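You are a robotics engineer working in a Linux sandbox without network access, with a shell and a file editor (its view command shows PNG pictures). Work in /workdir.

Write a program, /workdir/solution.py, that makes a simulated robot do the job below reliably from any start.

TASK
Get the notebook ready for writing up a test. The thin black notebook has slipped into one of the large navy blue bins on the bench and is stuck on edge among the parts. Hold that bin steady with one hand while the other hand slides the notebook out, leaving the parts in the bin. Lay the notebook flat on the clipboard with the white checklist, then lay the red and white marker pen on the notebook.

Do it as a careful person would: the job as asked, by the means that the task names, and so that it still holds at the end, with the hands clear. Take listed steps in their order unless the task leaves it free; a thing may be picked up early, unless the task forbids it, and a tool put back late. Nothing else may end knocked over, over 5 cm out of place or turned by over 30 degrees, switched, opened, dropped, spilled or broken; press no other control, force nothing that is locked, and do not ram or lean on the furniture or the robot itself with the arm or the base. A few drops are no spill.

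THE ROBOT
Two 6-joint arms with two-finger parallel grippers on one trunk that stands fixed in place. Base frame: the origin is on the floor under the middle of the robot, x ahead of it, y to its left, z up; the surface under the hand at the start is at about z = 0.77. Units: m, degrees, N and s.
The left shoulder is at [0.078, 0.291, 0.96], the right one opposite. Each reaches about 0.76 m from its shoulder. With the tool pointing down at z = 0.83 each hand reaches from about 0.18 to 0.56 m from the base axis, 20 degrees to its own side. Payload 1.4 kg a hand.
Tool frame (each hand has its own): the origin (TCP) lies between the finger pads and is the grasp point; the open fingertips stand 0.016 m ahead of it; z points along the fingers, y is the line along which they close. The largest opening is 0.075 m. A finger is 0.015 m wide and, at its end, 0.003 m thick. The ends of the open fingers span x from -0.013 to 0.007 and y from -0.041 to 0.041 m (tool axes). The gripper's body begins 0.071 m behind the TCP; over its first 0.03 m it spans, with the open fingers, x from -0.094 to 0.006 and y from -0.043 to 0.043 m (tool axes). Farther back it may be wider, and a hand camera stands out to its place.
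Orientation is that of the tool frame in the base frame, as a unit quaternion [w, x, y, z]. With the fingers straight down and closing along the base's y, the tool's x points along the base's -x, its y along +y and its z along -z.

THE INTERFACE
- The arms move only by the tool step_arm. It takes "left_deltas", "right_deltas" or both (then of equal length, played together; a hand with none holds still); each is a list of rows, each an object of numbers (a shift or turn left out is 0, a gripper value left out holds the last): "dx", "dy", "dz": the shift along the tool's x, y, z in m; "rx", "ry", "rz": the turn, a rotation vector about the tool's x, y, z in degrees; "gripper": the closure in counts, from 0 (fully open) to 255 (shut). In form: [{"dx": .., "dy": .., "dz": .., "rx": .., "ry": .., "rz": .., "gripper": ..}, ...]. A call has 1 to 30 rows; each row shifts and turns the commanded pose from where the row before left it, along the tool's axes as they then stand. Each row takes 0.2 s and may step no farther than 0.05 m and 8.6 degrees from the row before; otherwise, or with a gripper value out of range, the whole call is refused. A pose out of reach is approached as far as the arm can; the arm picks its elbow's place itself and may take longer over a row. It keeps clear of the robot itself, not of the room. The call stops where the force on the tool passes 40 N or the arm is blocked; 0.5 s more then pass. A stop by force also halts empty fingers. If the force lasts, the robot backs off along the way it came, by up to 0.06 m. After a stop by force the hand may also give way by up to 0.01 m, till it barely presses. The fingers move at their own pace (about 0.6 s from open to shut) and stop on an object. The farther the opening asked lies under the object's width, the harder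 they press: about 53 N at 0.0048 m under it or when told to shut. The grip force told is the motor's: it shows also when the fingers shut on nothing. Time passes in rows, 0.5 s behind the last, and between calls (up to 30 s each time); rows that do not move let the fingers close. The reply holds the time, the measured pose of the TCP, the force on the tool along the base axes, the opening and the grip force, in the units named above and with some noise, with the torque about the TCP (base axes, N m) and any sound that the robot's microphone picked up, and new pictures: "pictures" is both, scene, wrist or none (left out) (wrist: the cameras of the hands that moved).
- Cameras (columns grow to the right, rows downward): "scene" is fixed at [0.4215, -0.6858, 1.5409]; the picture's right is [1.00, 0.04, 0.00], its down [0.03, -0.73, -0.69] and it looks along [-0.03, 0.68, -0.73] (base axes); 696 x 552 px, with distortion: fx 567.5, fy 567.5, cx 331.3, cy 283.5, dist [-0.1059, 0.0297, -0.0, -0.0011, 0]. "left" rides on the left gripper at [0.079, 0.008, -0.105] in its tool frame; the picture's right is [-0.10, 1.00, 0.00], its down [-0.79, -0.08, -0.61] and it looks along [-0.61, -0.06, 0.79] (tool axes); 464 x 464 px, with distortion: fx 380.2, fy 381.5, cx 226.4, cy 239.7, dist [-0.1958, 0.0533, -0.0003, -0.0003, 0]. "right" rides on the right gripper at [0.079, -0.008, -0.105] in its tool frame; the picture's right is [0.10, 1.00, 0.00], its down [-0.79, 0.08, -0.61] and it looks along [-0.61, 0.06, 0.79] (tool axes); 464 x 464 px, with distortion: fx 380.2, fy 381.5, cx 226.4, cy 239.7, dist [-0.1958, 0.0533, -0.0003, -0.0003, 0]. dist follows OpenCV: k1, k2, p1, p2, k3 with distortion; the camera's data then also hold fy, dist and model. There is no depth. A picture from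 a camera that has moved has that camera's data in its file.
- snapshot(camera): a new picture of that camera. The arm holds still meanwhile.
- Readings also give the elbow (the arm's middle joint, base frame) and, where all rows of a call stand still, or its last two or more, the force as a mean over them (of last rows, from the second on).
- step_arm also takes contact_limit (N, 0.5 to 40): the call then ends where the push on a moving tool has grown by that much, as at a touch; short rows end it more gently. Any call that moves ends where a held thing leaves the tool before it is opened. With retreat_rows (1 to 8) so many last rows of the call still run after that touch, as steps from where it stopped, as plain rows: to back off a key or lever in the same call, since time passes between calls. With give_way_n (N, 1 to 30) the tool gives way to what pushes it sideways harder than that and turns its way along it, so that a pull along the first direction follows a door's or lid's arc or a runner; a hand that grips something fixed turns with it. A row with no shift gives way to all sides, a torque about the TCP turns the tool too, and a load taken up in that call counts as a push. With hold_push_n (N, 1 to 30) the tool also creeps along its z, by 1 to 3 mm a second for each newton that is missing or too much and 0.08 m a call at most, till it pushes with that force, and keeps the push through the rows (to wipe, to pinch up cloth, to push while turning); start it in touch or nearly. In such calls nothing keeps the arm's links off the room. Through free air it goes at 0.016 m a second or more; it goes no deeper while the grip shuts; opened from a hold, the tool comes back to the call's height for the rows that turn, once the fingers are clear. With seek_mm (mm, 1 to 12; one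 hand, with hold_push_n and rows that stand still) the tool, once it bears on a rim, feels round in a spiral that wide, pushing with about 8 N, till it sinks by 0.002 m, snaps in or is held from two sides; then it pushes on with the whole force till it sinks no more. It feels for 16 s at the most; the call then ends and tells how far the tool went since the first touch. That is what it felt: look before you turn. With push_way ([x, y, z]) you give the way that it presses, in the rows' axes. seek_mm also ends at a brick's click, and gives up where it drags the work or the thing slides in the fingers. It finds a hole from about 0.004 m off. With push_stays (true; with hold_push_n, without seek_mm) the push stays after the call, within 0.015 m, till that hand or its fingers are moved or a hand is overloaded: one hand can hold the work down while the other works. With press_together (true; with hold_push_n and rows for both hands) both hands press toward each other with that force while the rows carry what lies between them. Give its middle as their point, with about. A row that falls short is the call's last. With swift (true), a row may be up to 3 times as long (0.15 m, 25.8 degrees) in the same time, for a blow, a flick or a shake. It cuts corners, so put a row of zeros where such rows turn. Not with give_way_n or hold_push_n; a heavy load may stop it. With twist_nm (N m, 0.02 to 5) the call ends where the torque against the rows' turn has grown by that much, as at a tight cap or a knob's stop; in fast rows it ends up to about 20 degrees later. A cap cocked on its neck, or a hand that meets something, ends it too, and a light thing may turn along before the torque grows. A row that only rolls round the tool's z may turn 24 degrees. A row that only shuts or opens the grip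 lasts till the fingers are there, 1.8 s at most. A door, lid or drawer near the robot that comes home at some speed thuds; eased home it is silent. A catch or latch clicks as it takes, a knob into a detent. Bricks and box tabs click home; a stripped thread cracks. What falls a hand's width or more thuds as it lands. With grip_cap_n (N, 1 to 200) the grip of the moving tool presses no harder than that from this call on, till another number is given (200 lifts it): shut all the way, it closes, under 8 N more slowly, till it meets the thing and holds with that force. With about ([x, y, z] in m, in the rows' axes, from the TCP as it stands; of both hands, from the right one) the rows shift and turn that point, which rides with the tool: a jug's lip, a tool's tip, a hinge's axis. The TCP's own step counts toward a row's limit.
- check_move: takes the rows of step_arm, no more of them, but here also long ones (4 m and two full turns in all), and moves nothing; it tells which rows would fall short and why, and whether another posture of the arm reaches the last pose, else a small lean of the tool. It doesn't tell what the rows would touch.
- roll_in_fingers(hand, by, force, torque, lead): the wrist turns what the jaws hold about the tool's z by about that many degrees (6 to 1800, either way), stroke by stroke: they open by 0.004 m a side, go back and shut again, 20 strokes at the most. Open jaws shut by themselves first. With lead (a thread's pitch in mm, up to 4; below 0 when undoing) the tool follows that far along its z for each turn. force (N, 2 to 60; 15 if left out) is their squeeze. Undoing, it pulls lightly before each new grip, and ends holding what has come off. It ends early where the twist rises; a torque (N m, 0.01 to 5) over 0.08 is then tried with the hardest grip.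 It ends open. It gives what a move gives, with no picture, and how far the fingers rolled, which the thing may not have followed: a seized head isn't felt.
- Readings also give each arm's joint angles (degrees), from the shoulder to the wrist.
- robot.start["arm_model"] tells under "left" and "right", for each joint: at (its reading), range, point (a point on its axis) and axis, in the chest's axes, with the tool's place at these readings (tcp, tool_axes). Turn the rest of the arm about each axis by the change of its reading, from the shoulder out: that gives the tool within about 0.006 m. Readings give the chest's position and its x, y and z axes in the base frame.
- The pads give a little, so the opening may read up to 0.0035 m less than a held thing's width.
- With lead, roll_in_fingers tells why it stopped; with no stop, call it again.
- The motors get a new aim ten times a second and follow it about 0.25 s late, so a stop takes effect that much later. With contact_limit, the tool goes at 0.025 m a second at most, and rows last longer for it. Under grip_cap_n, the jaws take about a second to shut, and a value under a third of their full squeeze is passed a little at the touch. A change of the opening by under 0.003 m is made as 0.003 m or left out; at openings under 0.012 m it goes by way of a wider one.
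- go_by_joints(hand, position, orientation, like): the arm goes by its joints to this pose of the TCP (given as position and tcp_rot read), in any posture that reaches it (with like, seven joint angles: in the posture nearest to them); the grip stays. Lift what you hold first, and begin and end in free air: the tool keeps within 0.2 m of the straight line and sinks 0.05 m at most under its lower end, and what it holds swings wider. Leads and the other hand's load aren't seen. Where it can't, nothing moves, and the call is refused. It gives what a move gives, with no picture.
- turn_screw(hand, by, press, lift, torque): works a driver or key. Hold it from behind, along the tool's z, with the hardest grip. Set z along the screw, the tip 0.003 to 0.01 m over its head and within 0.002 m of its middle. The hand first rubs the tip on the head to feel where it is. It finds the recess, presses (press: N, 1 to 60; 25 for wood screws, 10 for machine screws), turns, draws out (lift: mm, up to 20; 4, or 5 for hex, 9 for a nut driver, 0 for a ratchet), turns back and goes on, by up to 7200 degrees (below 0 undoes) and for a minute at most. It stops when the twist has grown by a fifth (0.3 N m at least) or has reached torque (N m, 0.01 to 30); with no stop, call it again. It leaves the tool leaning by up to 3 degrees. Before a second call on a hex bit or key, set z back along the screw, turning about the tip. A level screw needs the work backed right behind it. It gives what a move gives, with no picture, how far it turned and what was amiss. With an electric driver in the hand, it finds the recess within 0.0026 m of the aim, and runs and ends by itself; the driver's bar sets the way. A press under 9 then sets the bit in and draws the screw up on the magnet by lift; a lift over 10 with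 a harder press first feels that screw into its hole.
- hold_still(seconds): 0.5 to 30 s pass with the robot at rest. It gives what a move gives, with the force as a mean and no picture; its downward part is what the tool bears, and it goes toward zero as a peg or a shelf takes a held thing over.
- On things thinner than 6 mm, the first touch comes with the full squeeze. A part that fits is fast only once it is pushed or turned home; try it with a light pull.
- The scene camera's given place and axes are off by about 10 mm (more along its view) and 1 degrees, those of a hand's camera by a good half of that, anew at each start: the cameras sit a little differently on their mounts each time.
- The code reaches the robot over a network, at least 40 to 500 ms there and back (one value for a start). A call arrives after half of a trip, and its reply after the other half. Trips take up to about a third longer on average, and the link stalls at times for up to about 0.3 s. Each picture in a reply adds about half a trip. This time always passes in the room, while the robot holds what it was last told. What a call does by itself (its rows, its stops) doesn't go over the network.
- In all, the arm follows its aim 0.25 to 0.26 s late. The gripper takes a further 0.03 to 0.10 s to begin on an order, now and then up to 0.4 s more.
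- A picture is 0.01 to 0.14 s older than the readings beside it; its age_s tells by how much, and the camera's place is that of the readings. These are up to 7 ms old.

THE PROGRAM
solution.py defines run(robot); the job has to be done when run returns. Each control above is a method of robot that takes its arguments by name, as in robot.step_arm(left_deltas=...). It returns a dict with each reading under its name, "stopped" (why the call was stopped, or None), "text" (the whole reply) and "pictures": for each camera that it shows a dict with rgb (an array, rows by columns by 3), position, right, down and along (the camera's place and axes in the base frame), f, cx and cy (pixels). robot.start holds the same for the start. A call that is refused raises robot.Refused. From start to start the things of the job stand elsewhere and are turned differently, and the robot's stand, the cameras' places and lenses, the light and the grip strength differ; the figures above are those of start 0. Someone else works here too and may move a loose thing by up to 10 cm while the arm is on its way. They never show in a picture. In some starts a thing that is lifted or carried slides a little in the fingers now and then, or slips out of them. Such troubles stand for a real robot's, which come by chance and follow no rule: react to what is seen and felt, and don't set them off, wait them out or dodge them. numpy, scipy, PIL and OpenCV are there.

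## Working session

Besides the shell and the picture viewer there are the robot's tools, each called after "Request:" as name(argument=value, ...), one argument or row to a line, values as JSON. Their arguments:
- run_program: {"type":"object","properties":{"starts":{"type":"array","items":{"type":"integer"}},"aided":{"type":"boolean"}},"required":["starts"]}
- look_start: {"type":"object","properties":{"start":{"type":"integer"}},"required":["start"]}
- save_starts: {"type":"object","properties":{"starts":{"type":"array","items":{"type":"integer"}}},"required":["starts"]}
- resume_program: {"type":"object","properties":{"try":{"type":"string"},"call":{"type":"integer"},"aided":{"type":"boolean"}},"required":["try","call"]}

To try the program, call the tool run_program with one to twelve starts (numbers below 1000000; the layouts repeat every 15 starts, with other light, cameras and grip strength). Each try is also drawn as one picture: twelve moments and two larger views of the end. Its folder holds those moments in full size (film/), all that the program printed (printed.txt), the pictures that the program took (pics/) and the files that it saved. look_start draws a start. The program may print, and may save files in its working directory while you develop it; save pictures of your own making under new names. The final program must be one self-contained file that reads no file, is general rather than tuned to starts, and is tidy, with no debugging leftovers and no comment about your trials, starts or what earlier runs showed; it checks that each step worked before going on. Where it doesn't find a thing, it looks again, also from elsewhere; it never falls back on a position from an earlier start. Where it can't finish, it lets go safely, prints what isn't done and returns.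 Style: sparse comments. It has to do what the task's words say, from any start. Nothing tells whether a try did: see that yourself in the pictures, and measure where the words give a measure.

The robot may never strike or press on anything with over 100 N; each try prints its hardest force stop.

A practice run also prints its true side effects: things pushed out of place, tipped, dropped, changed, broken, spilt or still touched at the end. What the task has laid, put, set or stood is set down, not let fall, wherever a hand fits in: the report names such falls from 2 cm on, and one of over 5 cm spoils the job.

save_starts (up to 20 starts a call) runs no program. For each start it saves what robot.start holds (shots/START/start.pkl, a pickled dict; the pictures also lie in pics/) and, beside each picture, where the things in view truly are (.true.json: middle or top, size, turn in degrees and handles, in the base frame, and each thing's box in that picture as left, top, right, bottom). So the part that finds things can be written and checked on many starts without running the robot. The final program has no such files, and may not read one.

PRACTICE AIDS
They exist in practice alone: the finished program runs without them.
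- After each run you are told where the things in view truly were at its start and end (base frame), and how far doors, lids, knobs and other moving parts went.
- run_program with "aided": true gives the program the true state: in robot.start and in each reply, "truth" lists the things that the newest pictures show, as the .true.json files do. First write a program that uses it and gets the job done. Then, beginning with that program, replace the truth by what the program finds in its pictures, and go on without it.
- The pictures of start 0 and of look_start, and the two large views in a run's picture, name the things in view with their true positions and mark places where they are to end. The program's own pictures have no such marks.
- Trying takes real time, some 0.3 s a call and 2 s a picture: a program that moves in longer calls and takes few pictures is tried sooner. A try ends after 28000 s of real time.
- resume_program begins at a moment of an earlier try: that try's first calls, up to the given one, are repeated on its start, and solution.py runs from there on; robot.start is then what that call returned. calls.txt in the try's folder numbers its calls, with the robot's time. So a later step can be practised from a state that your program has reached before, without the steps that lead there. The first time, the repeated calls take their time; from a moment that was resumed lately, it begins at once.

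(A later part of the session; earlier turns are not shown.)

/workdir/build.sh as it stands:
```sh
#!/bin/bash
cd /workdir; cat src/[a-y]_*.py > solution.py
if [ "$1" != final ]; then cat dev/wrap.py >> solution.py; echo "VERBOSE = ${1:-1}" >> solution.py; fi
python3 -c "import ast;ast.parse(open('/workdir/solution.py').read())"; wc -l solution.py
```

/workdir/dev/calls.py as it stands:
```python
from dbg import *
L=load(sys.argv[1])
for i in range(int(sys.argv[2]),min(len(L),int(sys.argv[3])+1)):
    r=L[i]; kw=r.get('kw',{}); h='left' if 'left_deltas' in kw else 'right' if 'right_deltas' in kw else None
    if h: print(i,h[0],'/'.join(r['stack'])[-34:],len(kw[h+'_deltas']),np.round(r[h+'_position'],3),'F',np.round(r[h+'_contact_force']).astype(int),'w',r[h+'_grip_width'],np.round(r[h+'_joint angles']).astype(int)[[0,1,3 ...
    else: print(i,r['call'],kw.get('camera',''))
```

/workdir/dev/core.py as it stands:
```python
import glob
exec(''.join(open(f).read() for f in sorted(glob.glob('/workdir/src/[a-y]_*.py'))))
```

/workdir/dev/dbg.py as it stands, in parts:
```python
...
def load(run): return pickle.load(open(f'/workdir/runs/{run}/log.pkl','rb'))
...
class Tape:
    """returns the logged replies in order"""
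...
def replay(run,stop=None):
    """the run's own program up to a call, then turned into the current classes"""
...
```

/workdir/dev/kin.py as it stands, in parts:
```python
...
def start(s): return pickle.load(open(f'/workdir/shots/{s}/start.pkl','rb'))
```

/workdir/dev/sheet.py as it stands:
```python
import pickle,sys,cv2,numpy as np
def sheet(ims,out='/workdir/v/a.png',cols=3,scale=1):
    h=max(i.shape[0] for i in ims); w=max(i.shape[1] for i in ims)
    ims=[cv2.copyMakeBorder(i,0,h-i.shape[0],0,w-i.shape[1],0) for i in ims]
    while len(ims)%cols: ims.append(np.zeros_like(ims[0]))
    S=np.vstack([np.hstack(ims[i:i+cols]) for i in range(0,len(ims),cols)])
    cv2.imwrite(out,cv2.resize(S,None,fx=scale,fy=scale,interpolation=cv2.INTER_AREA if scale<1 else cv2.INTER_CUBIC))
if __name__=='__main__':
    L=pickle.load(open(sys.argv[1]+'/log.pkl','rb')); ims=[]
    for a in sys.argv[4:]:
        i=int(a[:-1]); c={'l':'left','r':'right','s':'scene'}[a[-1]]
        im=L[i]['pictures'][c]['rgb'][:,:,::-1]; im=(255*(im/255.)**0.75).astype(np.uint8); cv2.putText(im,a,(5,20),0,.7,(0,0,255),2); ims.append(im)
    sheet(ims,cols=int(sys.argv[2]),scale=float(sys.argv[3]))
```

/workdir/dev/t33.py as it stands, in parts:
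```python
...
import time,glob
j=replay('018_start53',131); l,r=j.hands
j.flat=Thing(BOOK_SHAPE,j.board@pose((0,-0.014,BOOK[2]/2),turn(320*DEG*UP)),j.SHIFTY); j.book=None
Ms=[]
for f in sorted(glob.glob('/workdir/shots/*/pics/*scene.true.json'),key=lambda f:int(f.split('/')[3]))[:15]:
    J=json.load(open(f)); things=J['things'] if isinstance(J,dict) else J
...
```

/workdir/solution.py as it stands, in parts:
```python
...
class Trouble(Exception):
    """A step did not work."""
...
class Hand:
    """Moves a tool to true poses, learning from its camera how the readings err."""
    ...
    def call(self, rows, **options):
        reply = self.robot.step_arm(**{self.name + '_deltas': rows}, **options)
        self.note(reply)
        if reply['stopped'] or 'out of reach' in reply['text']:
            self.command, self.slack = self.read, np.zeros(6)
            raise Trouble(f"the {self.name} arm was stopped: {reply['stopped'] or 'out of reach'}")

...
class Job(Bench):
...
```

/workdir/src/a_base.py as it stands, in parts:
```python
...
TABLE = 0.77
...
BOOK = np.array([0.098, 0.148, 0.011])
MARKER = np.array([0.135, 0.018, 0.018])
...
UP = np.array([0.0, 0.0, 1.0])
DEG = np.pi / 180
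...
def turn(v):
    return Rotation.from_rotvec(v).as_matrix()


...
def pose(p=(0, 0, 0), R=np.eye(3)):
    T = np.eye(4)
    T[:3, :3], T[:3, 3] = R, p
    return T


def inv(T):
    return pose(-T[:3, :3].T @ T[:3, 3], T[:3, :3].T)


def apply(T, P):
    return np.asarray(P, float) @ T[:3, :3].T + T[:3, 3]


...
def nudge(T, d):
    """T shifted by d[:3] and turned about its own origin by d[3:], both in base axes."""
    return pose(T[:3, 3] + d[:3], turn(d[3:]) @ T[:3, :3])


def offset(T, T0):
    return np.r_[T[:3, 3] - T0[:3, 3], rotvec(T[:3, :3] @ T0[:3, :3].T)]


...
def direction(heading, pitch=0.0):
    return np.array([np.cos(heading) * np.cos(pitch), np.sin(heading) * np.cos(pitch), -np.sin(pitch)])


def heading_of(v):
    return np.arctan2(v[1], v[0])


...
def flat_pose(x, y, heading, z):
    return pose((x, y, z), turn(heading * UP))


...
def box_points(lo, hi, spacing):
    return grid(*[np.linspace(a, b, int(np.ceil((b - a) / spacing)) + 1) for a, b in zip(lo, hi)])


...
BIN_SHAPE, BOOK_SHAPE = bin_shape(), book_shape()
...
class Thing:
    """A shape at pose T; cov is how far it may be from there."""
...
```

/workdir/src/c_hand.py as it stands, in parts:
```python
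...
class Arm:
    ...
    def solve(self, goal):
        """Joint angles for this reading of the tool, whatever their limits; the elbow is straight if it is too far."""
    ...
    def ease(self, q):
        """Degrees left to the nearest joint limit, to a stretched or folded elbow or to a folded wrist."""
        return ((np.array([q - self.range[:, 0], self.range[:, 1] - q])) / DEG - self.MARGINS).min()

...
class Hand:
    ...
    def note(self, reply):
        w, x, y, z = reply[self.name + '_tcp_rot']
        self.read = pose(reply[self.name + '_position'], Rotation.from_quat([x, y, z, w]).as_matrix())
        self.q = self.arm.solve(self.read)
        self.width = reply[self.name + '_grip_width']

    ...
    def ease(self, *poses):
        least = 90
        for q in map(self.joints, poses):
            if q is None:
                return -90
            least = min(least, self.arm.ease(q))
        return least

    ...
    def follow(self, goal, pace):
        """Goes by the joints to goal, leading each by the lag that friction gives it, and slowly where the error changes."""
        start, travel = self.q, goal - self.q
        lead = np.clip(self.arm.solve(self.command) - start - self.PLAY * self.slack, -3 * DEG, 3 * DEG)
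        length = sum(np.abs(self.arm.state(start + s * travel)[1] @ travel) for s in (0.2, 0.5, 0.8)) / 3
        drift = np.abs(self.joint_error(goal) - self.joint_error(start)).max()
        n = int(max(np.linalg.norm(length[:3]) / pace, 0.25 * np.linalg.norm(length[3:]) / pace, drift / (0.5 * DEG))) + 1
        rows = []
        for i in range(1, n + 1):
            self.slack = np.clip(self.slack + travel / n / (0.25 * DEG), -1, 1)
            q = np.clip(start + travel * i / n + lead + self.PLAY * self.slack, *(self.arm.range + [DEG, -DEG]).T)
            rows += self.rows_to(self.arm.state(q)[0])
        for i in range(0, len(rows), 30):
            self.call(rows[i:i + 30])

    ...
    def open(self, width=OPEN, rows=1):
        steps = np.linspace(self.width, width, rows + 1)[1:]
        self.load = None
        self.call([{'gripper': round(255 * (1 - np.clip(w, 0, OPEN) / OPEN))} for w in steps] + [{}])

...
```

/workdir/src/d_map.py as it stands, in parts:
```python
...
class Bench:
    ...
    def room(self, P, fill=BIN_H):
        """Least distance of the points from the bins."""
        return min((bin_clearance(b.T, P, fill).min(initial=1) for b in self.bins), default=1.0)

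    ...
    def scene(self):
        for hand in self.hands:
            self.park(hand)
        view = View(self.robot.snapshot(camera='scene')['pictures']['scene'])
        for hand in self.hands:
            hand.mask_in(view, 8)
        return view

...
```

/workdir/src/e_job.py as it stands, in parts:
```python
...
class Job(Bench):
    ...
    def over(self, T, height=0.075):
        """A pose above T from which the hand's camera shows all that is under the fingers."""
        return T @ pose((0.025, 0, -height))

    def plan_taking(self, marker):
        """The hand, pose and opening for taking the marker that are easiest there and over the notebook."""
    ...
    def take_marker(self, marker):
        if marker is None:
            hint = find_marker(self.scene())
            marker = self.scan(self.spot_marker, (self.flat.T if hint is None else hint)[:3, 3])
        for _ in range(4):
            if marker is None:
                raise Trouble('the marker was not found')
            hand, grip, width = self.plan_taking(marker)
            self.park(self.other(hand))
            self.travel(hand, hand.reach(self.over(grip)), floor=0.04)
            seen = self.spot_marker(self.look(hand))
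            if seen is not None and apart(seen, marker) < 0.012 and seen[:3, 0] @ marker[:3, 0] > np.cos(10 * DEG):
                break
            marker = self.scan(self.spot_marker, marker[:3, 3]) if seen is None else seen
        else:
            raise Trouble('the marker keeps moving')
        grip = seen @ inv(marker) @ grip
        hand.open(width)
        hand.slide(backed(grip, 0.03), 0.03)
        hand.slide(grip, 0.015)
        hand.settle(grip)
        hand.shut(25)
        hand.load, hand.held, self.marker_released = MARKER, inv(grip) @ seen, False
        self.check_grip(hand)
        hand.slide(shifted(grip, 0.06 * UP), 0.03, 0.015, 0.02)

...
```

View /workdir/v/a.png

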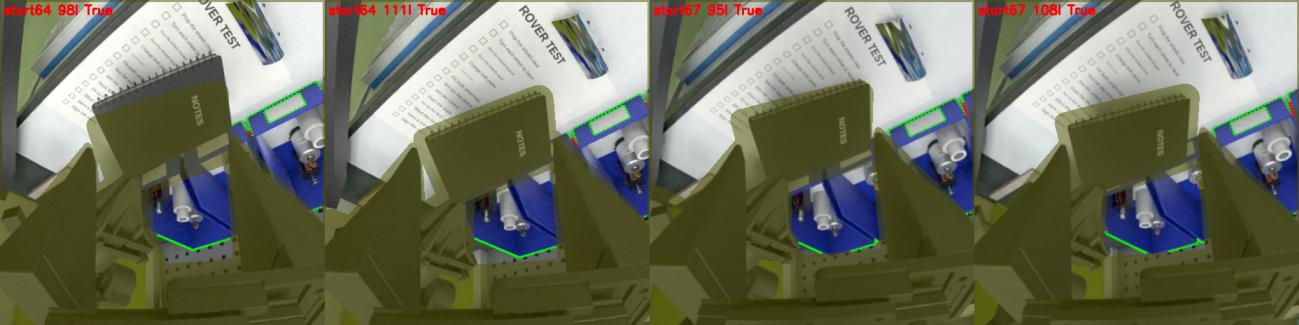

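```bash
cd /workdir; sed -i 's/        hand.slide(shifted(grip, 0.06 \* UP), 0.03, 0.015, 0.02)/        hand.slide(backed(grip, 0.06), 0.03, 0.015, 0.02)/' src/e_job.py; ./build.sh 0; cd dev; cat > t51.py <<'E'
from dbg import *
from core import *
import time,glob
from multiprocessing import Pool
j=replay('018_start53',131); l,r=j.hands
j.flat=Thing(BOOK_SHAPE,j.board@pose((0,-0.014,BOOK[2]/2),turn(320*DEG*UP)),j.SHIFTY); j.book=None
print([b.T[:2,3].round(3) for b in j.bins], j.board[:2,3])
Ms=[]
for f in sorted(glob.glob('/workdir/shots/*/pics/*scene.true.json'),key=lambda f:int(f.split('/')[3]))[:15]:
    J=json.load(open(f)); things=J['things'] if isinstance(J,dict) else J
    m=[t for t in things if 'marker' in t['name']]
    if m: Ms.append(flat_pose(*m[0]['centre'][:2],m[0]['yaw']*DEG,TABLE+.009))
rng=np.random.default_rng(1); C=[]
A=direction(-26*DEG)
while len(C)<150:
    m=nudge(Ms[rng.integers(15)],np.r_[direction(rng.uniform(0,7))*rng.uniform(.04,.1),0,0,rng.normal()*.3])
    P=apply(m,box_points(-MARKER/2,MARKER/2,.01))
    if j.room(P)>.005 and ((P-j.board[:3,3])@A).min()>-.125 and np.abs(apply(inv(j.board),P))[:,1].min()>.16: C.append(m)
def f(m):
    P=apply(m,box_points(-MARKER/2,MARKER/2,.01))
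    try: h,T,w=j.plan_taking(m); return (m[:2,3].round(3),round(heading_of(m[:,0])/DEG),round(j.room(P),3),h.name,w,round(h.ease(T,j.over(T))),round(np.arcsin(T[2,0])/DEG),round(np.arcsin(T[2,1])/DEG))
    except Trouble: return (m[:2,3].round(3),round(heading_of(m[:,0])/DEG),round(j.room(P),3),None)
R=Pool(2).map(f,C)
for x in R:
    if x[3] is None or x[4]<.05 or x[5]<0: print(*x)
E
python3 t51.py
```

```text
1481 solution.py
ended End() 131
[array([ 0.61 , -0.158]), array([ 0.561, -0.273]), array([ 0.513, -0.389]), array([ 0.659, -0.043]), array([0.707, 0.072])] [ 0.3614 -0.179 ]
```

```bash
cd /workdir; cat > dev/drop.py <<'E'

_follow, _N = Hand.follow, [0]
def _dfollow(self, goal, pace):
    _follow(self, goal, pace)
    if self.load is BOOK:
        _N[0] += 1
        if _N[0] == 5 + int(self.robot.start['pictures']['scene']['rgb'].sum()) % 7:
            print('drop after stride', _N[0])
            self.call([{'gripper': 130}, {}, {}, {}]); self.call([{'gripper': 255}, {}, {}])
            raise Trouble('test drop')
Hand.follow = _dfollow
Job.PATIENCE = 2
E
./build.sh 0; cat dev/drop.py >> solution.py
```

```text
1481 solution.py
```

Request:
run_program(
  starts=[1,2,4,5,6],
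)

```text
start 1: the program ran to its end; ended at 410 s after 260 calls; force stops 0; side effects: spare tipped; spare was pushed out of place; picture: runs/020_start1/film.png
truly, at the start (base frame, m): large navy bin middle [0.714, 0.065, 0.82], turned -116.0 degrees; notebook middle [0.687, 0.088, 0.836], turned -98.0 degrees; clipboard middle [0.355, -0.168, 0.779], turned -26.0 degrees; marker pen middle [0.395, 0.065, 0.779], turned 178.0 degrees; small motor middle [0.502, -0.233, 0.811], turned -116.0 degrees; nylon bush middle [0.56, -0.111, 0.811], turned -116.0 degrees; small solenoid middle [0.552, -0.255, 0.811], turned -116.0 degrees; small solenoid middle [0.433, -0.377, 0.811], turned -116.0 degrees; small solenoid middle [0.595, -0.038, 0.811], turned -116.0 degrees; small motor middle [0.6, -0.155, 0.811], turned -116.0 degrees; large navy bin middle [0.552, -0.273, 0.82], turned -116.0 degrees; large navy bin middle [0.606, -0.161, 0.82], turned -116.0 degrees; small motor middle [0.654, 0.084, 0.811], turned -116.0 degrees; nylon bush middle [0.489, -0.387, 0.811], turned -116.0 degrees; nylon bush middle [0.645, -0.062, 0.811], turned -116.0 degrees; nylon bush middle [0.598, -0.287, 0.811], turned -116.0 degrees
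truly, at the end (base frame, m): large navy bin middle [0.714, 0.064, 0.82], turned -115.0 degrees; notebook middle [0.33, -0.163, 0.78], turned -38.0 degrees; clipboard middle [0.355, -0.168, 0.779], turned -26.0 degrees; marker pen middle [0.328, -0.171, 0.796], turned -128.0 degrees; wooden strip middle [0.23, -0.48, 0.775], turned -116.0 degrees; small solenoid middle [0.433, -0.377, 0.811], turned -116.0 degrees; nylon bush middle [0.489, -0.387, 0.811], turned -116.0 degrees; large navy bin middle [0.498, -0.386, 0.82], turned -116.0 degrees; small motor middle [0.537, -0.415, 0.811], turned -116.0 degrees; small motor middle [0.502, -0.233, 0.811], turned -116.0 degrees; small solenoid middle [0.552, -0.255, 0.811], turned -116.0 degrees; large navy bin middle [0.552, -0.273, 0.82], turned -116.0 degrees; small sky blue bin middle [0.634, -0.496, 1.074], turned -116.0 degrees; nylon bush middle [0.598, -0.287, 0.811], turned -116.0 degrees
truly, parts that move: top workshop drawer slides from 0 (shut) to 400 (open) mm: 0 at the start, 0 to 0 on the way, 0 at the end
drop after stride 8
Trouble: test drop
Done.
calls 261 time 410.2

start 2: the program ran to its end; ended at 336 s after 161 calls; force stops 0; side effects: log book was dropped, not set down; log book doesn't lie flat; notebook was let fall 7 cm into its place; picture: runs/020_start2/film.png
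truly, at the start (base frame, m): large navy bin middle [0.714, 0.065, 0.82], turned -116.0 degrees; notebook middle [0.687, 0.088, 0.836], turned -98.0 degrees; clipboard middle [0.355, -0.168, 0.779], turned -26.0 degrees; marker pen middle [0.463, 0.13, 0.779], turned -36.0 degrees; small motor middle [0.502, -0.233, 0.811], turned -116.0 degrees; nylon bush middle [0.56, -0.111, 0.811], turned -116.0 degrees; small solenoid middle [0.433, -0.377, 0.811], turned -116.0 degrees; small solenoid middle [0.552, -0.255, 0.811], turned -116.0 degrees; small solenoid middle [0.595, -0.038, 0.811], turned -116.0 degrees; small motor middle [0.6, -0.155, 0.811], turned -116.0 degrees; large navy bin middle [0.552, -0.273, 0.82], turned -116.0 degrees; nylon bush middle [0.489, -0.387, 0.811], turned -116.0 degrees; small motor middle [0.654, 0.084, 0.811], turned -116.0 degrees; large navy bin middle [0.606, -0.161, 0.82], turned -116.0 degrees; large navy bin middle [0.498, -0.386, 0.82], turned -116.0 degrees; wooden strip middle [0.23, -0.48, 0.775], turned -116.0 degrees
truly, at the end (base frame, m): large navy bin middle [0.715, 0.064, 0.82], turned -115.0 degrees; notebook middle [0.598, 0.126, 0.815], turned -122.0 degrees; clipboard middle [0.355, -0.168, 0.779], turned -26.0 degrees; marker pen middle [0.463, 0.13, 0.779], turned -36.0 degrees; wooden strip middle [0.23, -0.48, 0.775], turned -116.0 degrees; small solenoid middle [0.433, -0.377, 0.811], turned -116.0 degrees; nylon bush middle [0.489, -0.387, 0.811], turned -116.0 degrees; large navy bin middle [0.498, -0.386, 0.82], turned -116.0 degrees; small motor middle [0.537, -0.415, 0.811], turned -116.0 degrees; small motor middle [0.502, -0.233, 0.811], turned -116.0 degrees; small solenoid middle [0.552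, -0.255, 0.811], turned -116.0 degrees; large navy bin middle [0.552, -0.273, 0.82], turned -116.0 degrees; small sky blue bin middle [0.634, -0.496, 1.074], turned -116.0 degrees; nylon bush middle [0.598, -0.287, 0.811], turned -116.0 degrees
drop after stride 7
Trouble: test drop
Trouble: the notebook was not found in a bin
Trouble: the notebook was not found in a bin
Not done: take the notebook out of the bin; lay the notebook on the clipboard; lay the marker on the notebook
calls 162 time 336.2

start 4: the program ran to its end; ended at 435 s after 224 calls; force stops 0; side effects: log book was dropped, not set down; notebook was let fall 13 cm into its place; picture: runs/020_start4/film.png
truly, at the start (base frame, m): large navy bin middle [0.714, 0.065, 0.82], turned -116.0 degrees; notebook middle [0.687, 0.088, 0.836], turned -98.0 degrees; clipboard middle [0.355, -0.168, 0.779], turned -26.0 degrees; marker pen middle [0.424, 0.115, 0.779], turned 20.0 degrees; small motor middle [0.502, -0.233, 0.811], turned -116.0 degrees; nylon bush middle [0.56, -0.111, 0.811], turned -116.0 degrees; small solenoid middle [0.433, -0.377, 0.811], turned -116.0 degrees; small solenoid middle [0.552, -0.255, 0.811], turned -116.0 degrees; large navy bin middle [0.552, -0.273, 0.82], turned -116.0 degrees; small motor middle [0.6, -0.155, 0.811], turned -116.0 degrees; small solenoid middle [0.595, -0.038, 0.811], turned -116.0 degrees; nylon bush middle [0.489, -0.387, 0.811], turned -116.0 degrees; small motor middle [0.654, 0.084, 0.811], turned -116.0 degrees; large navy bin middle [0.606, -0.161, 0.82], turned -116.0 degrees; large navy bin middle [0.498, -0.386, 0.82], turned -116.0 degrees; nylon bush middle [0.598, -0.287, 0.811], turned -116.0 degrees
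truly, at the end (base frame, m): large navy bin middle [0.715, 0.065, 0.82], turned -116.0 degrees; notebook middle [0.324, -0.219, 0.78], turned -50.0 degrees; clipboard middle [0.355, -0.168, 0.779], turned -26.0 degrees; marker pen middle [0.327, -0.223, 0.796], turned 40.0 degrees; wooden strip middle [0.23, -0.48, 0.775], turned -116.0 degrees; small solenoid middle [0.433, -0.377, 0.811], turned -116.0 degrees; nylon bush middle [0.489, -0.387, 0.811], turned -116.0 degrees; large navy bin middle [0.498, -0.386, 0.82], turned -116.0 degrees; small motor middle [0.537, -0.415, 0.811], turned -116.0 degrees; small motor middle [0.502, -0.233, 0.811], turned -116.0 degrees; small solenoid middle [0.552, -0.255, 0.811], turned -116.0 degrees; large navy bin middle [0.552, -0.273, 0.82], turned -116.0 degrees; small sky blue bin middle [0.634, -0.496, 1.074], turned -116.0 degrees; nylon bush middle [0.598, -0.287, 0.811], turned -116.0 degrees
truly, parts that move: top workshop drawer slides from 0 (shut) to 400 (open) mm: 0 at the start, 0 to 0 on the way, 0 at the end
drop after stride 11
Trouble: test drop
Trouble: the right hand does not hold its load
Done.
calls 225 time 435.2

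start 5: the program ran to its end; ended at 344 s after 172 calls; force stops 0; side effects: log book was dropped, not set down; notebook was let fall 11 cm into its place; picture: runs/020_start5/film.png
truly, at the start (base frame, m): large navy bin middle [0.714, 0.065, 0.82], turned -116.0 degrees; notebook middle [0.687, 0.088, 0.836], turned -98.0 degrees; clipboard middle [0.355, -0.168, 0.779], turned -26.0 degrees; marker pen middle [0.508, 0.286, 0.779], turned 112.0 degrees; small motor middle [0.502, -0.233, 0.811], turned -116.0 degrees; nylon bush middle [0.56, -0.111, 0.811], turned -116.0 degrees; small solenoid middle [0.433, -0.377, 0.811], turned -116.0 degrees; small solenoid middle [0.552, -0.255, 0.811], turned -116.0 degrees; small solenoid middle [0.595, -0.038, 0.811], turned -116.0 degrees; small motor middle [0.6, -0.155, 0.811], turned -116.0 degrees; large navy bin middle [0.552, -0.273, 0.82], turned -116.0 degrees; small motor middle [0.654, 0.084, 0.811], turned -116.0 degrees; large navy bin middle [0.606, -0.161, 0.82], turned -116.0 degrees; nylon bush middle [0.489, -0.387, 0.811], turned -116.0 degrees; nylon bush middle [0.645, -0.062, 0.811], turned -116.0 degrees
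truly, at the end (base frame, m): large navy bin middle [0.714, 0.064, 0.82], turned -116.0 degrees; notebook middle [0.528, 0.132, 0.776], turned -71.0 degrees; clipboard middle [0.355, -0.168, 0.779], turned -26.0 degrees; marker pen middle [0.508, 0.286, 0.779], turned 112.0 degrees; wooden strip middle [0.23, -0.48, 0.775], turned -116.0 degrees; small solenoid middle [0.433, -0.377, 0.811], turned -116.0 degrees; nylon bush middle [0.489, -0.387, 0.811], turned -116.0 degrees; large navy bin middle [0.498, -0.386, 0.82], turned -116.0 degrees; small motor middle [0.537, -0.415, 0.811], turned -116.0 degrees; small motor middle [0.502, -0.233, 0.811], turned -116.0 degrees; small solenoid middle [0.552, -0.255, 0.811], turned -116.0 degrees; large navy bin middle [0.552, -0.273, 0.82], turned -116.0 degrees; small sky blue bin middle [0.634, -0.496, 1.074], turned -116.0 degrees; nylon bush middle [0.598, -0.287, 0.811], turned -116.0 degrees
drop after stride 9
Trouble: test drop
Trouble: the notebook was not found in a bin
Trouble: the notebook was not found in a bin
Not done: take the notebook out of the bin; lay the notebook on the clipboard; lay the marker on the notebook
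calls 173 time 343.7

start 6: the program ran to its end; ended at 233 s after 129 calls; force stops 0; side effects: none; picture: runs/020_start6/film.png
truly, at the start (base frame, m): large navy bin middle [0.714, 0.065, 0.82], turned -116.0 degrees; notebook middle [0.687, 0.088, 0.836], turned -98.0 degrees; clipboard middle [0.355, -0.168, 0.779], turned -26.0 degrees; marker pen middle [0.485, 0.184, 0.779], turned 90.0 degrees; small motor middle [0.502, -0.233, 0.811], turned -116.0 degrees; nylon bush middle [0.56, -0.111, 0.811], turned -116.0 degrees; small solenoid middle [0.595, -0.038, 0.811], turned -116.0 degrees; small solenoid middle [0.552, -0.255, 0.811], turned -116.0 degrees; small solenoid middle [0.433, -0.377, 0.811], turned -116.0 degrees; small motor middle [0.6, -0.155, 0.811], turned -116.0 degrees; large navy bin middle [0.552, -0.273, 0.82], turned -116.0 degrees; large navy bin middle [0.606, -0.161, 0.82], turned -116.0 degrees; nylon bush middle [0.489, -0.387, 0.811], turned -116.0 degrees; small motor middle [0.654, 0.084, 0.811], turned -116.0 degrees; nylon bush middle [0.645, -0.062, 0.811], turned -116.0 degrees
truly, at the end (base frame, m): large navy bin middle [0.715, 0.065, 0.82], turned -115.0 degrees; notebook middle [0.495, 0.077, 0.776], turned -114.0 degrees; clipboard middle [0.355, -0.168, 0.779], turned -26.0 degrees; marker pen middle [0.46, 0.203, 0.779], turned 14.0 degrees; wooden strip middle [0.23, -0.48, 0.775], turned -116.0 degrees; small solenoid middle [0.433, -0.377, 0.811], turned -116.0 degrees; nylon bush middle [0.489, -0.387, 0.811], turned -116.0 degrees; large navy bin middle [0.498, -0.386, 0.82], turned -116.0 degrees; small motor middle [0.537, -0.415, 0.811], turned -116.0 degrees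; small motor middle [0.502, -0.233, 0.811], turned -116.0 degrees; small sky blue bin middle [0.634, -0.496, 1.074], turned -116.0 degrees; large navy bin middle [0.552, -0.273, 0.82], turned -116.0 degrees; small solenoid middle [0.552, -0.255, 0.811], turned -116.0 degrees; nylon bush middle [0.598, -0.287, 0.811], turned -116.0 degrees
drop after stride 7
# 70 take_out_book/slide/_dfollow ["right hand out of reach, approached as far as the arm can: row 1 (row 1: the arm can't tak"]
Trouble: the right arm was stopped: out of reach
# 84 map_bins/adds_bins/peer/travel/_dfollow/follow ['right hand out of reach, approached as far as the arm can: row 1 (row 1: joint 4 at its en']
Trouble: the right arm was stopped: out of reach
Trouble: the notebook was not found in a bin
Not done: take the notebook out of the bin; lay the notebook on the clipboard; lay the marker on the notebook
calls 130 time 233.4
```

```bash
cd /workdir/dev; python3 calls.py 020_start6 60 86 | cut -c1-130; python3 - <<'E'
from dbg import *
L=load('020_start6')
for i in (70,84): print([l for l in L[i]['text'].split('\n') if 'reach' in l], L[i]['kw'][[k for k in L[i]['kw'] if 'deltas' in k][0]][:2])
E
cd /workdir; python3 - <<'E'
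import cv2,glob,numpy as np
ims=[]
for s in (1,2,5,6):
    f=sorted(glob.glob(f'runs/020_start{s}/pics/*scene.png')); im=cv2.imread(f[1]); ims.append(cv2.resize(im,None,fx=.5,fy=.5))
cv2.imwrite('v/a.png',np.hstack(ims))
E
```

```text
60 r ook/close_in/slide/_dfollow/follow 2 [0.629 0.073 0.879] F [-13  -8   0] w 0.0344 [ 33  61  52  18 105  79] 
61 r ook/close_in/slide/_dfollow/follow 5 [0.64  0.078 0.869] F [-8 -5 -1] w 0.0344 [ 33  66  44  21 105  79] 
62 r take_out_book/shut 3 [0.64  0.077 0.868] F [-5 -3  1] w 0.0127 [ 33  66  44  21 105  79] 
63 r ake_out_book/slide/_dfollow/follow 4 [0.633 0.074 0.872] F [12 10 -2] w 0.0127 [ 33  63  49  19 105  79] 
64 r ake_out_book/slide/_dfollow/follow 3 [0.622 0.067 0.887] F [11  7 -2] w 0.0127 [ 33  59  54  20 105  79] 
65 r ake_out_book/slide/_dfollow/follow 3 [0.614 0.066 0.898] F [ 3  2 -5] w 0.0127 [ 34  56  58  19 105  79] 
66 r ake_out_book/slide/_dfollow/follow 3 [0.607 0.059 0.912] F [ 7  5 -3] w 0.0127 [ 34  52  60  20 105  79] 
67 r ake_out_book/slide/_dfollow/follow 2 [0.599 0.056 0.924] F [13  8 -1] w 0.0127 [ 34  49  63  20 106  79] 
68 r ake_out_book/slide/_dfollow/follow 2 [0.593 0.053 0.939] F [11  7 -1] w 0.0127 [ 34  46  66  19 106  79] 
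69 r ake_out_book/slide/_dfollow/follow 2 [0.585 0.048 0.95 ] F [ 6  3 -2] w 0.0127 [ 34  43  68  20 106  79] 
70 r take_out_book/slide/_dfollow 4 [0.581 0.044 0.941] F [-1 -1 -1] w 0.0366 [ 34  43  69  21 106  79] 
71 r clear/withdraw/open 2 [0.581 0.044 0.941] F [-3 -1 -1] w 0.0747 [ 34  43  69  21 106  79] 
72 l clear/withdraw/open 3 [0.696 0.129 0.88 ] F [ 4 -2  0] w 0.0338 [13 59 53 16 81 -7] 
73 l ear/withdraw/slide/_dfollow/follow 3 [0.679 0.135 0.891] F [14 -2  0] w 0.0338 [13 53 61 14 81 -7] 
74 l ear/withdraw/slide/_dfollow/follow 4 [0.664 0.146 0.91 ] F [ 9 -3  0] w 0.0338 [12 47 68 13 80 -8] 
75 l ear/withdraw/slide/_dfollow/follow 3 [0.649 0.151 0.925] F [ 8 -2  0] w 0.0338 [12 42 73 13 80 -8] 
76 l ear/withdraw/slide/_dfollow/follow 3 [0.633 0.158 0.94 ] F [ 8 -2  1] w 0.0338 [12 38 77 13 80 -8] 
77 l clear/withdraw/open 2 [0.634 0.159 0.94 ] F [ 4 -2 -1] w 0.075 [11 37 78 13 79 -8] 
78 r clear/park/travel/_dfollow/follow 20 [ 0.256 -0.404  1.025] F [ 0  2 -2] w 0.0747 [-29 -15 107  72  89   2] 
79 l clear/park/travel/_dfollow/follow 16 [0.253 0.41  1.013] F [2 0 0] w 0.075 [-30 -16 110  70  90   0] 
80 snapshot scene
81 r s_bins/peer/travel/_dfollow/follow 21 [ 0.499 -0.098  0.966] F [1 0 2] w 0.0747 [ 27  55  27  89 108  50] 
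82 r p_bins/adds_bins/peer/look/picture 5 [ 0.498 -0.098  0.964] F [4 2 2] w 0.0747 [ 27  55  27  89 108  50] 
83 snapshot right
84 r s_bins/peer/travel/_dfollow/follow 28 [ 0.499 -0.098  0.966] F [-5 -3 -2] w 0.0747 [ 27  53  29  87 108  50] 
85 l clear/withdraw/open 2 [0.253 0.41  1.013] F [1 0 2] w 0.075 [-30 -16 110  70  90   0] 
86 r clear/withdraw/open 2 [ 0.499 -0.098  0.966] F [-1  0 -2] w 0.0747 [ 27  53  29  87 108  50] 
["right hand out of reach, approached as far as the arm can: row 1 (row 1: the arm can't take that pose from this posture; short by 0.0 m and 3.0 degrees)"] [{'gripper': 130}, {}]
['right hand out of reach, approached as far as the arm can: row 1 (row 1: joint 4 at its end (1 is at the shoulder); short by 0.036 m and 3.0 degrees)'] [{'dx': -0.021339787523640574, 'dy': 0.002786142034080567, 'dz': -0.039520258072595175, 'rx': -3.5572049364266602, 'ry': -2.864699092873272, 'rz': 1.41190421064043}, {'dx': -0.0019888809491851456, 'dy': 0.000493176801021733, 'dz': -0.003273011664486458, 'rx': -0.30525072242737666, 'ry': -0.24582543971026882, 'rz': 0.12115826554800391}]
```

View /workdir/v/a.png

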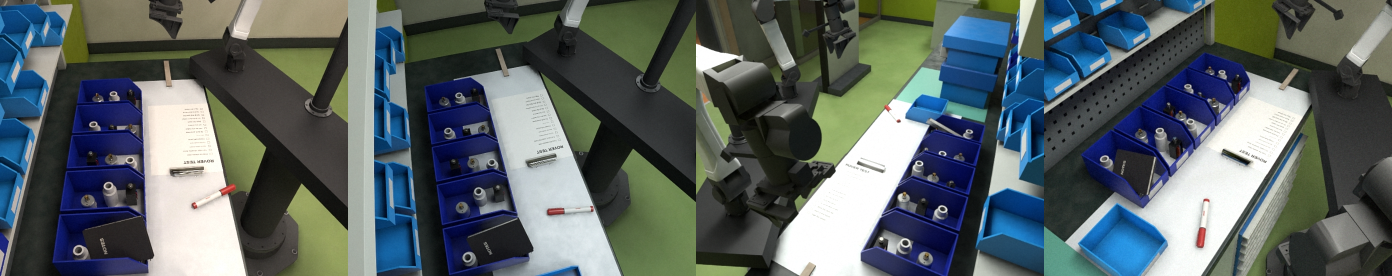

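```bash
cd /workdir/dev; cat > t52.py <<'E'
from dbg import *
L=load('020_start6')
j0=M.Job(Tape(L)); h=j0.hands[1]; C=h.read; D=C
for i in range(1,100):
    rows=L[i].get('kw',{}).get('right_deltas',[])
    for r in rows:
        S=M.pose([r.get(k,0) for k in ('dx','dy','dz')],M.turn(np.array([r.get(k,0) for k in ('rx','ry','rz')])*M.DEG)); C=C@S; D=D@S
    if rows:
        h.note(L[i]); f=lambda C:(M.offset(C,h.read)*[1e3,1e3,1e3,57,57,57]).round(1)
        if i>=68: print(i,(h.q/M.DEG).round(),'never reset',f(C),'reset',f(D))
        if 'out of reach' in L[i]['text']: D=h.read
E
python3 t52.py; grep -l "out of reach" /workdir/runs/0{09,1*}_*/printed.txt | head; grep -h "out of reach" /workdir/runs/0*/printed.txt | cut -c1-150 | head
```

```text
68 [ 34.  46.  66.  19. 106.  79.] never reset [ 4.   4.4 25.5  2.3 -3.  -0.2] reset [ 4.   4.4 25.5  2.3 -3.  -0.2]
69 [ 34.  43.  69.  19. 106.  79.] never reset [ 2.9  4.5 23.4  1.9 -2.4 -0.1] reset [ 2.9  4.5 23.4  1.9 -2.4 -0.1]
70 [ 34.  43.  69.  21. 106.  79.] never reset [ 6.8  7.8 32.2  3.1 -3.9 -0.2] reset [ 6.8  7.8 32.2  3.1 -3.9 -0.2]
71 [ 34.  43.  69.  21. 105.  79.] never reset [ 6.5  8.1 32.1  3.  -4.1 -0. ] reset [-0.3  0.3 -0.1 -0.1 -0.2  0.2]
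78 [-29. -15. 107.  72.  89.   2.] never reset [ -5.    0.7 -30.6   2.3  -2.2   0.4] reset [ -7.3  -5.7 -15.2  -0.7   1.7   0.5]
81 [ 27.  55.  26.  89. 108.  50.] never reset [ -0.4   0.2 -13.9   1.5  -2.1  -0.2] reset [ -7.8  -8.8 -31.8  -1.6   1.8  -0. ]
82 [ 27.  55.  27.  89. 108.  50.] never reset [  0.8   0.7 -12.2   1.7  -2.5  -0.4] reset [ -6.6  -8.3 -30.1  -1.4   1.4  -0.2]
84 [ 27.  53.  29.  87. 108.  50.] never reset [-77.2 -54.6  42.2   4.6  -5.3   2. ] reset [-80.3 -60.5  32.3   1.6  -1.4   2.2]
86 [ 27.  53.  29.  87. 108.  50.] never reset [-77.2 -54.8  41.8   4.6  -5.2   2. ] reset [ 0.  -0.2 -0.4 -0.1  0.1 -0. ]
87 [-24.  -8. 100.  72.  92.   6.] never reset [-69.7 -64.2  -4.1   4.9  -4.8   2.2] reset [ 0.2  0.5 -2.1  0.3  0.5  0.2]
88 [-30. -16. 110.  70.  90.   0.] never reset [-68.2 -65.1  -8.7   4.7  -4.8   2.3] reset [-0.1 -0.2 -2.3  0.1  0.5  0.3]
90 [ 28.  49.  40.  82. 108.  52.] never reset [-75.4 -53.6  32.5   4.1  -4.4   1.9] reset [-0.2 -0.5 -9.1 -0.5  0.9 -0.1]
91 [ 28.  49.  40.  82. 108.  52.] never reset [-75.3 -53.8  33.    4.1  -4.4   1.8] reset [-0.1 -0.7 -8.6 -0.5  0.9 -0.2]
93 [ 25.  23.  75.  73. 107.  46.] never reset [-76.9 -60.1  28.    5.   -5.    2.4] reset [-0.4 -1.4 -1.6  0.4  0.3  0.3]
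94 [ 25.  23.  75.  73. 107.  46.] never reset [-76.9 -60.   28.1   5.1  -5.1   2.4] reset [-0.4 -1.3 -1.5  0.5  0.3  0.4]
96 [  9.   2. 100.  64. 102.  30.] never reset [-72.1 -60.4  13.    4.9  -4.8   2.2] reset [-0.1 -0.4 -2.7  0.3  0.6  0.1]
97 [  9.   2. 100.  64. 102.  30.] never reset [-72.  -60.3  13.1   4.9  -4.8   2.2] reset [ 0.  -0.3 -2.6  0.3  0.6  0.1]
99 [-15.  -8. 109.  62.  95.   8.] never reset [-68.7 -59.7  -0.5   4.6  -4.9   2.4] reset [-1.1  1.6 -2.6  0.   0.5  0.4]
/workdir/runs/010_start11/printed.txt
/workdir/runs/013_start1/printed.txt
/workdir/runs/013_start13/printed.txt
/workdir/runs/013_start5/printed.txt
/workdir/runs/014_start18/printed.txt
/workdir/runs/015_start15/printed.txt
/workdir/runs/015_start17/printed.txt
/workdir/runs/015_start21/printed.txt
/workdir/runs/015_start24/printed.txt
/workdir/runs/015_start25/printed.txt
Not done: the notebook is out of reach
Not done: the left arm was stopped: out of reach
# 94 lay_book/slide/follow ['right hand out of reach, approached as far as the arm can: row 2 (row 2: the arm would mee']
Trouble: the right arm was stopped: out of reach
# 107 lay_book/slide/follow ['right hand out of reach, approached as far as the arm can: row 1 (row 1: the arm would mee']
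Trouble: the right arm was stopped: out of reach
# 120 lay_book/slide/follow ['right hand out of reach, approached as far as the arm can: row 2 (row 2: the arm would mee']
Trouble: the right arm was stopped: out of reach
# 133 lay_book/slide/follow ['right hand out of reach, approached as far as the arm can: row 2 (row 2: the arm would mee']
Trouble: the right arm was stopped: out of reach
```

```bash
cd /workdir/dev; cat > t53.py <<'E'
from dbg import *
import glob,os
def chain(run,name,show=None):
    L=load(run); j0=M.Job(Tape(L)); h=j0.hands[name=='right']; C=h.read; out=[]
    for i in range(1,len(L)):
        rows=L[i].get('kw',{}).get(name+'_deltas',[])
        for r in rows: C=C@M.pose([r.get(k,0) for k in ('dx','dy','dz')],M.turn(np.array([r.get(k,0) for k in ('rx','ry','rz')])*M.DEG))
        if rows:
            h.note(L[i]); lead=(h.arm.solve(C)-h.q)/M.DEG; out.append((np.abs(lead).max(),i))
            if show and show[0]<=i<=show[1]: print(i,L[i]['stack'][-3:],len(rows),(h.q/M.DEG).round(1),lead.round(1),(M.offset(C,h.read)*[1e3,1e3,1e3,57,57,57]).round(1))
            if 'out of reach' in L[i]['text'] or L[i]['stopped']: C=h.read
    return out
if len(sys.argv)>1: chain(sys.argv[1],sys.argv[2],(int(sys.argv[3]),int(sys.argv[4])))
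else:
  for d in sorted(glob.glob('/workdir/runs/01[89]_*')):
    run=os.path.basename(d); print(run,*[f"{n[0]} max {max(o)[0]:.1f}@{max(o)[1]} n>2.5:{sum(a>2.5 for a,_ in o)}" for n in ('left','right') for o in [chain(run,n)]])
E
python3 t53.py 020_start6 right 52 71; python3 t53.py
```

```text
52 ['slide', '_dfollow', 'follow'] 3 [ 38.   41.8  72.5  20.3 112.3  82.5] [-0.1  0.6 -0.3 -0.9 -0.3 -0.5] [ 2.7  2.1 -2.   0.2 -0.4  0.4]
53 ['slide', '_dfollow', 'follow'] 3 [ 36.5  45.5  70.   16.6 109.1  81.2] [-0.2  0.6 -0.2 -0.3 -0.3 -0.6] [ 1.3 -0.3 -4.7 -0.4  0.1  0.4]
54 ['slide', '_dfollow', 'follow'] 4 [ 34.9  49.4  67.3  14.5 106.4  79.7] [-0.2  0.9 -0.6  0.  -0.3 -0.3] [ 1.7  0.1 -5.2 -0.2  0.3  0.3]
55 ['close_in', 'look', 'picture'] 5 [ 34.9  49.5  67.1  14.6 106.4  79.7] [-0.1  0.8 -0.5 -0.1 -0.4 -0.3] [ 1.5  0.3 -4.9 -0.1  0.2  0.3]
57 ['take_out_book', 'close_in', 'open'] 2 [ 34.8  49.6  67.   14.9 106.2  79.6] [-0.1  0.7 -0.3 -0.4 -0.1 -0.2] [ 1.7  0.5 -4.  -0.1 -0.   0.1]
58 ['slide', '_dfollow', 'follow'] 2 [ 34.5  52.9  63.7  15.  106.2  79.7] [-0.2  1.1 -1.6  0.7 -0.4 -0.5] [ 2.8  0.7 -2.8 -0.2  0.2  0.5]
59 ['slide', '_dfollow', 'follow'] 3 [ 34.   58.   55.4  17.9 105.4  79.4] [-0.3  0.4  0.3 -0.4 -0.4 -0.7] [ 0.6 -2.1 -5.6 -0.5  0.2  0.5]
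60 ['slide', '_dfollow', 'follow'] 2 [ 33.4  61.3  51.5  18.3 105.   78.7] [-0.1  0.6  0.  -0.3 -0.2 -0.4] [ 0.1 -0.7 -6.4 -0.4  0.3  0.3]
61 ['slide', '_dfollow', 'follow'] 5 [ 33.1  66.4  43.8  20.7 104.8  78.6] [-0.1  0.5  0.1 -0.2 -0.2 -0. ] [-0.5 -0.7 -6.7 -0.2  0.4  0.1]
62 ['take_out_book', 'shut'] 3 [ 33.1  66.2  44.3  20.6 104.9  78.7] [-0.1  0.8 -0.4 -0.2 -0.3 -0.1] [ 0.4  0.3 -5.8  0.   0.3  0.2]
63 ['slide', '_dfollow', 'follow'] 4 [ 33.2  63.2  49.4  18.6 105.   78.7] [-0.  -1.3  0.3  0.4 -0.3 -0. ] [-0.4  0.1 12.2  0.5 -0.5  0.2]
64 ['slide', '_dfollow', 'follow'] 3 [ 33.2  58.6  53.9  19.7 104.8  78.7] [ 0.1 -1.3 -0.   0.   0.2  0. ] [ 0.8  1.8 15.5  0.7 -1.2  0. ]
65 ['slide', '_dfollow', 'follow'] 3 [ 33.5  55.6  57.4  18.8 104.9  78.8] [ 0.1 -1.7 -0.2 -0.3  0.7  0.2] [ 2.9  1.4 21.5  1.  -2.  -0.5]
66 ['slide', '_dfollow', 'follow'] 3 [ 33.5  52.4  59.8  20.1 105.3  78.8] [ 0.2 -1.9  0.4 -1.7  0.7  0.4] [ 4.   2.7 23.9  1.7 -2.8 -0.6]
67 ['slide', '_dfollow', 'follow'] 2 [ 33.7  49.   63.5  19.5 105.7  78.9] [ 0.1 -1.9  0.2 -2.2  0.4  0.5] [ 5.2  4.1 26.4  2.3 -3.2 -0.4]
68 ['slide', '_dfollow', 'follow'] 2 [ 33.7  46.1  65.9  19.2 105.5  79.1] [ 0.1 -1.8  0.  -1.9  0.1  0.5] [ 4.   4.4 25.5  2.3 -3.  -0.2]
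69 ['slide', '_dfollow', 'follow'] 2 [ 33.8  43.   68.7  19.4 105.5  79.2] [ 0.2 -1.4 -0.8 -0.8  0.1  0.4] [ 2.9  4.5 23.4  1.9 -2.4 -0.1]
70 ['take_out_book', 'slide', '_dfollow'] 4 [ 33.7  43.3  68.8  20.9 105.5  79. ] [ 0.3 -1.7 -0.9 -2.2  0.1  0.6] [ 6.8  7.8 32.2  3.1 -3.9 -0.2]
71 ['clear', 'withdraw', 'open'] 2 [ 33.7  43.4  68.6  21.1 105.5  79.2] [ 0.1 -0.1  0.2 -0.3  0.1 -0.2] [-0.3  0.3 -0.1 -0.1 -0.2  0.2]
018_start50 l max 1.1@1 n>2.5:0 r max 4.0@27 n>2.5:2
018_start51 l max 3.0@128 n>2.5:2 r max 2.6@94 n>2.5:3
018_start52 l max 1.9@52 n>2.5:0 r max 2.6@85 n>2.5:1
018_start53 l max 1.9@128 n>2.5:0 r max 2.9@85 n>2.5:4
018_start54 l max 1.6@130 n>2.5:0 r max 2.7@93 n>2.5:4
018_start55 l max 2.5@35 n>2.5:0 r max 2.7@90 n>2.5:1
018_start56 l max 3.7@124 n>2.5:2 r max 2.9@98 n>2.5:8
018_start57 l max 1.4@195 n>2.5:0 r max 2.6@87 n>2.5:3
018_start58 l max 1.8@28 n>2.5:0 r max 2.8@88 n>2.5:6
018_start59 l max 2.8@35 n>2.5:2 r max 6.4@196 n>2.5:9
018_start60 l max 2.0@173 n>2.5:0 r max 2.7@78 n>2.5:5
018_start61 l max 2.4@123 n>2.5:0 r max 2.7@91 n>2.5:5
019_start50 l max 2.2@28 n>2.5:0 r max 2.6@84 n>2.5:4
019_start59 l max 2.2@14 n>2.5:0 r max 70.6@172 n>2.5:5
019_start62 l max 1.4@167 n>2.5:0 r max 3.0@81 n>2.5:4
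019_start63 l max 1.7@163 n>2.5:0 r max 2.8@81 n>2.5:10
019_start64 l max 1.4@47 n>2.5:0 r max 43.4@181 n>2.5:5
019_start65 l max 1.6@128 n>2.5:0 r max 2.6@91 n>2.5:2
019_start66 l max 1.7@187 n>2.5:0 r max 2.6@89 n>2.5:3
019_start67 l max 2.6@34 n>2.5:2 r max 2.7@89 n>2.5:7
```

```bash
cd /workdir; python3 - <<'E'
p='src/c_hand.py'; s=open(p).read()
s=s.replace("""        lead = np.clip(self.arm.solve(self.command) - start - self.PLAY * self.slack, -3 * DEG, 3 * DEG)
""","""        lead = self.arm.solve(self.command) - start - self.PLAY * self.slack
        if np.abs(lead).max() > 5 * DEG:
            self.command, self.slack, lead = self.read, np.zeros(6), np.zeros(6)
""")
open(p,'w').write(s)
E
./build.sh 0
```

```text
1483 solution.py
```

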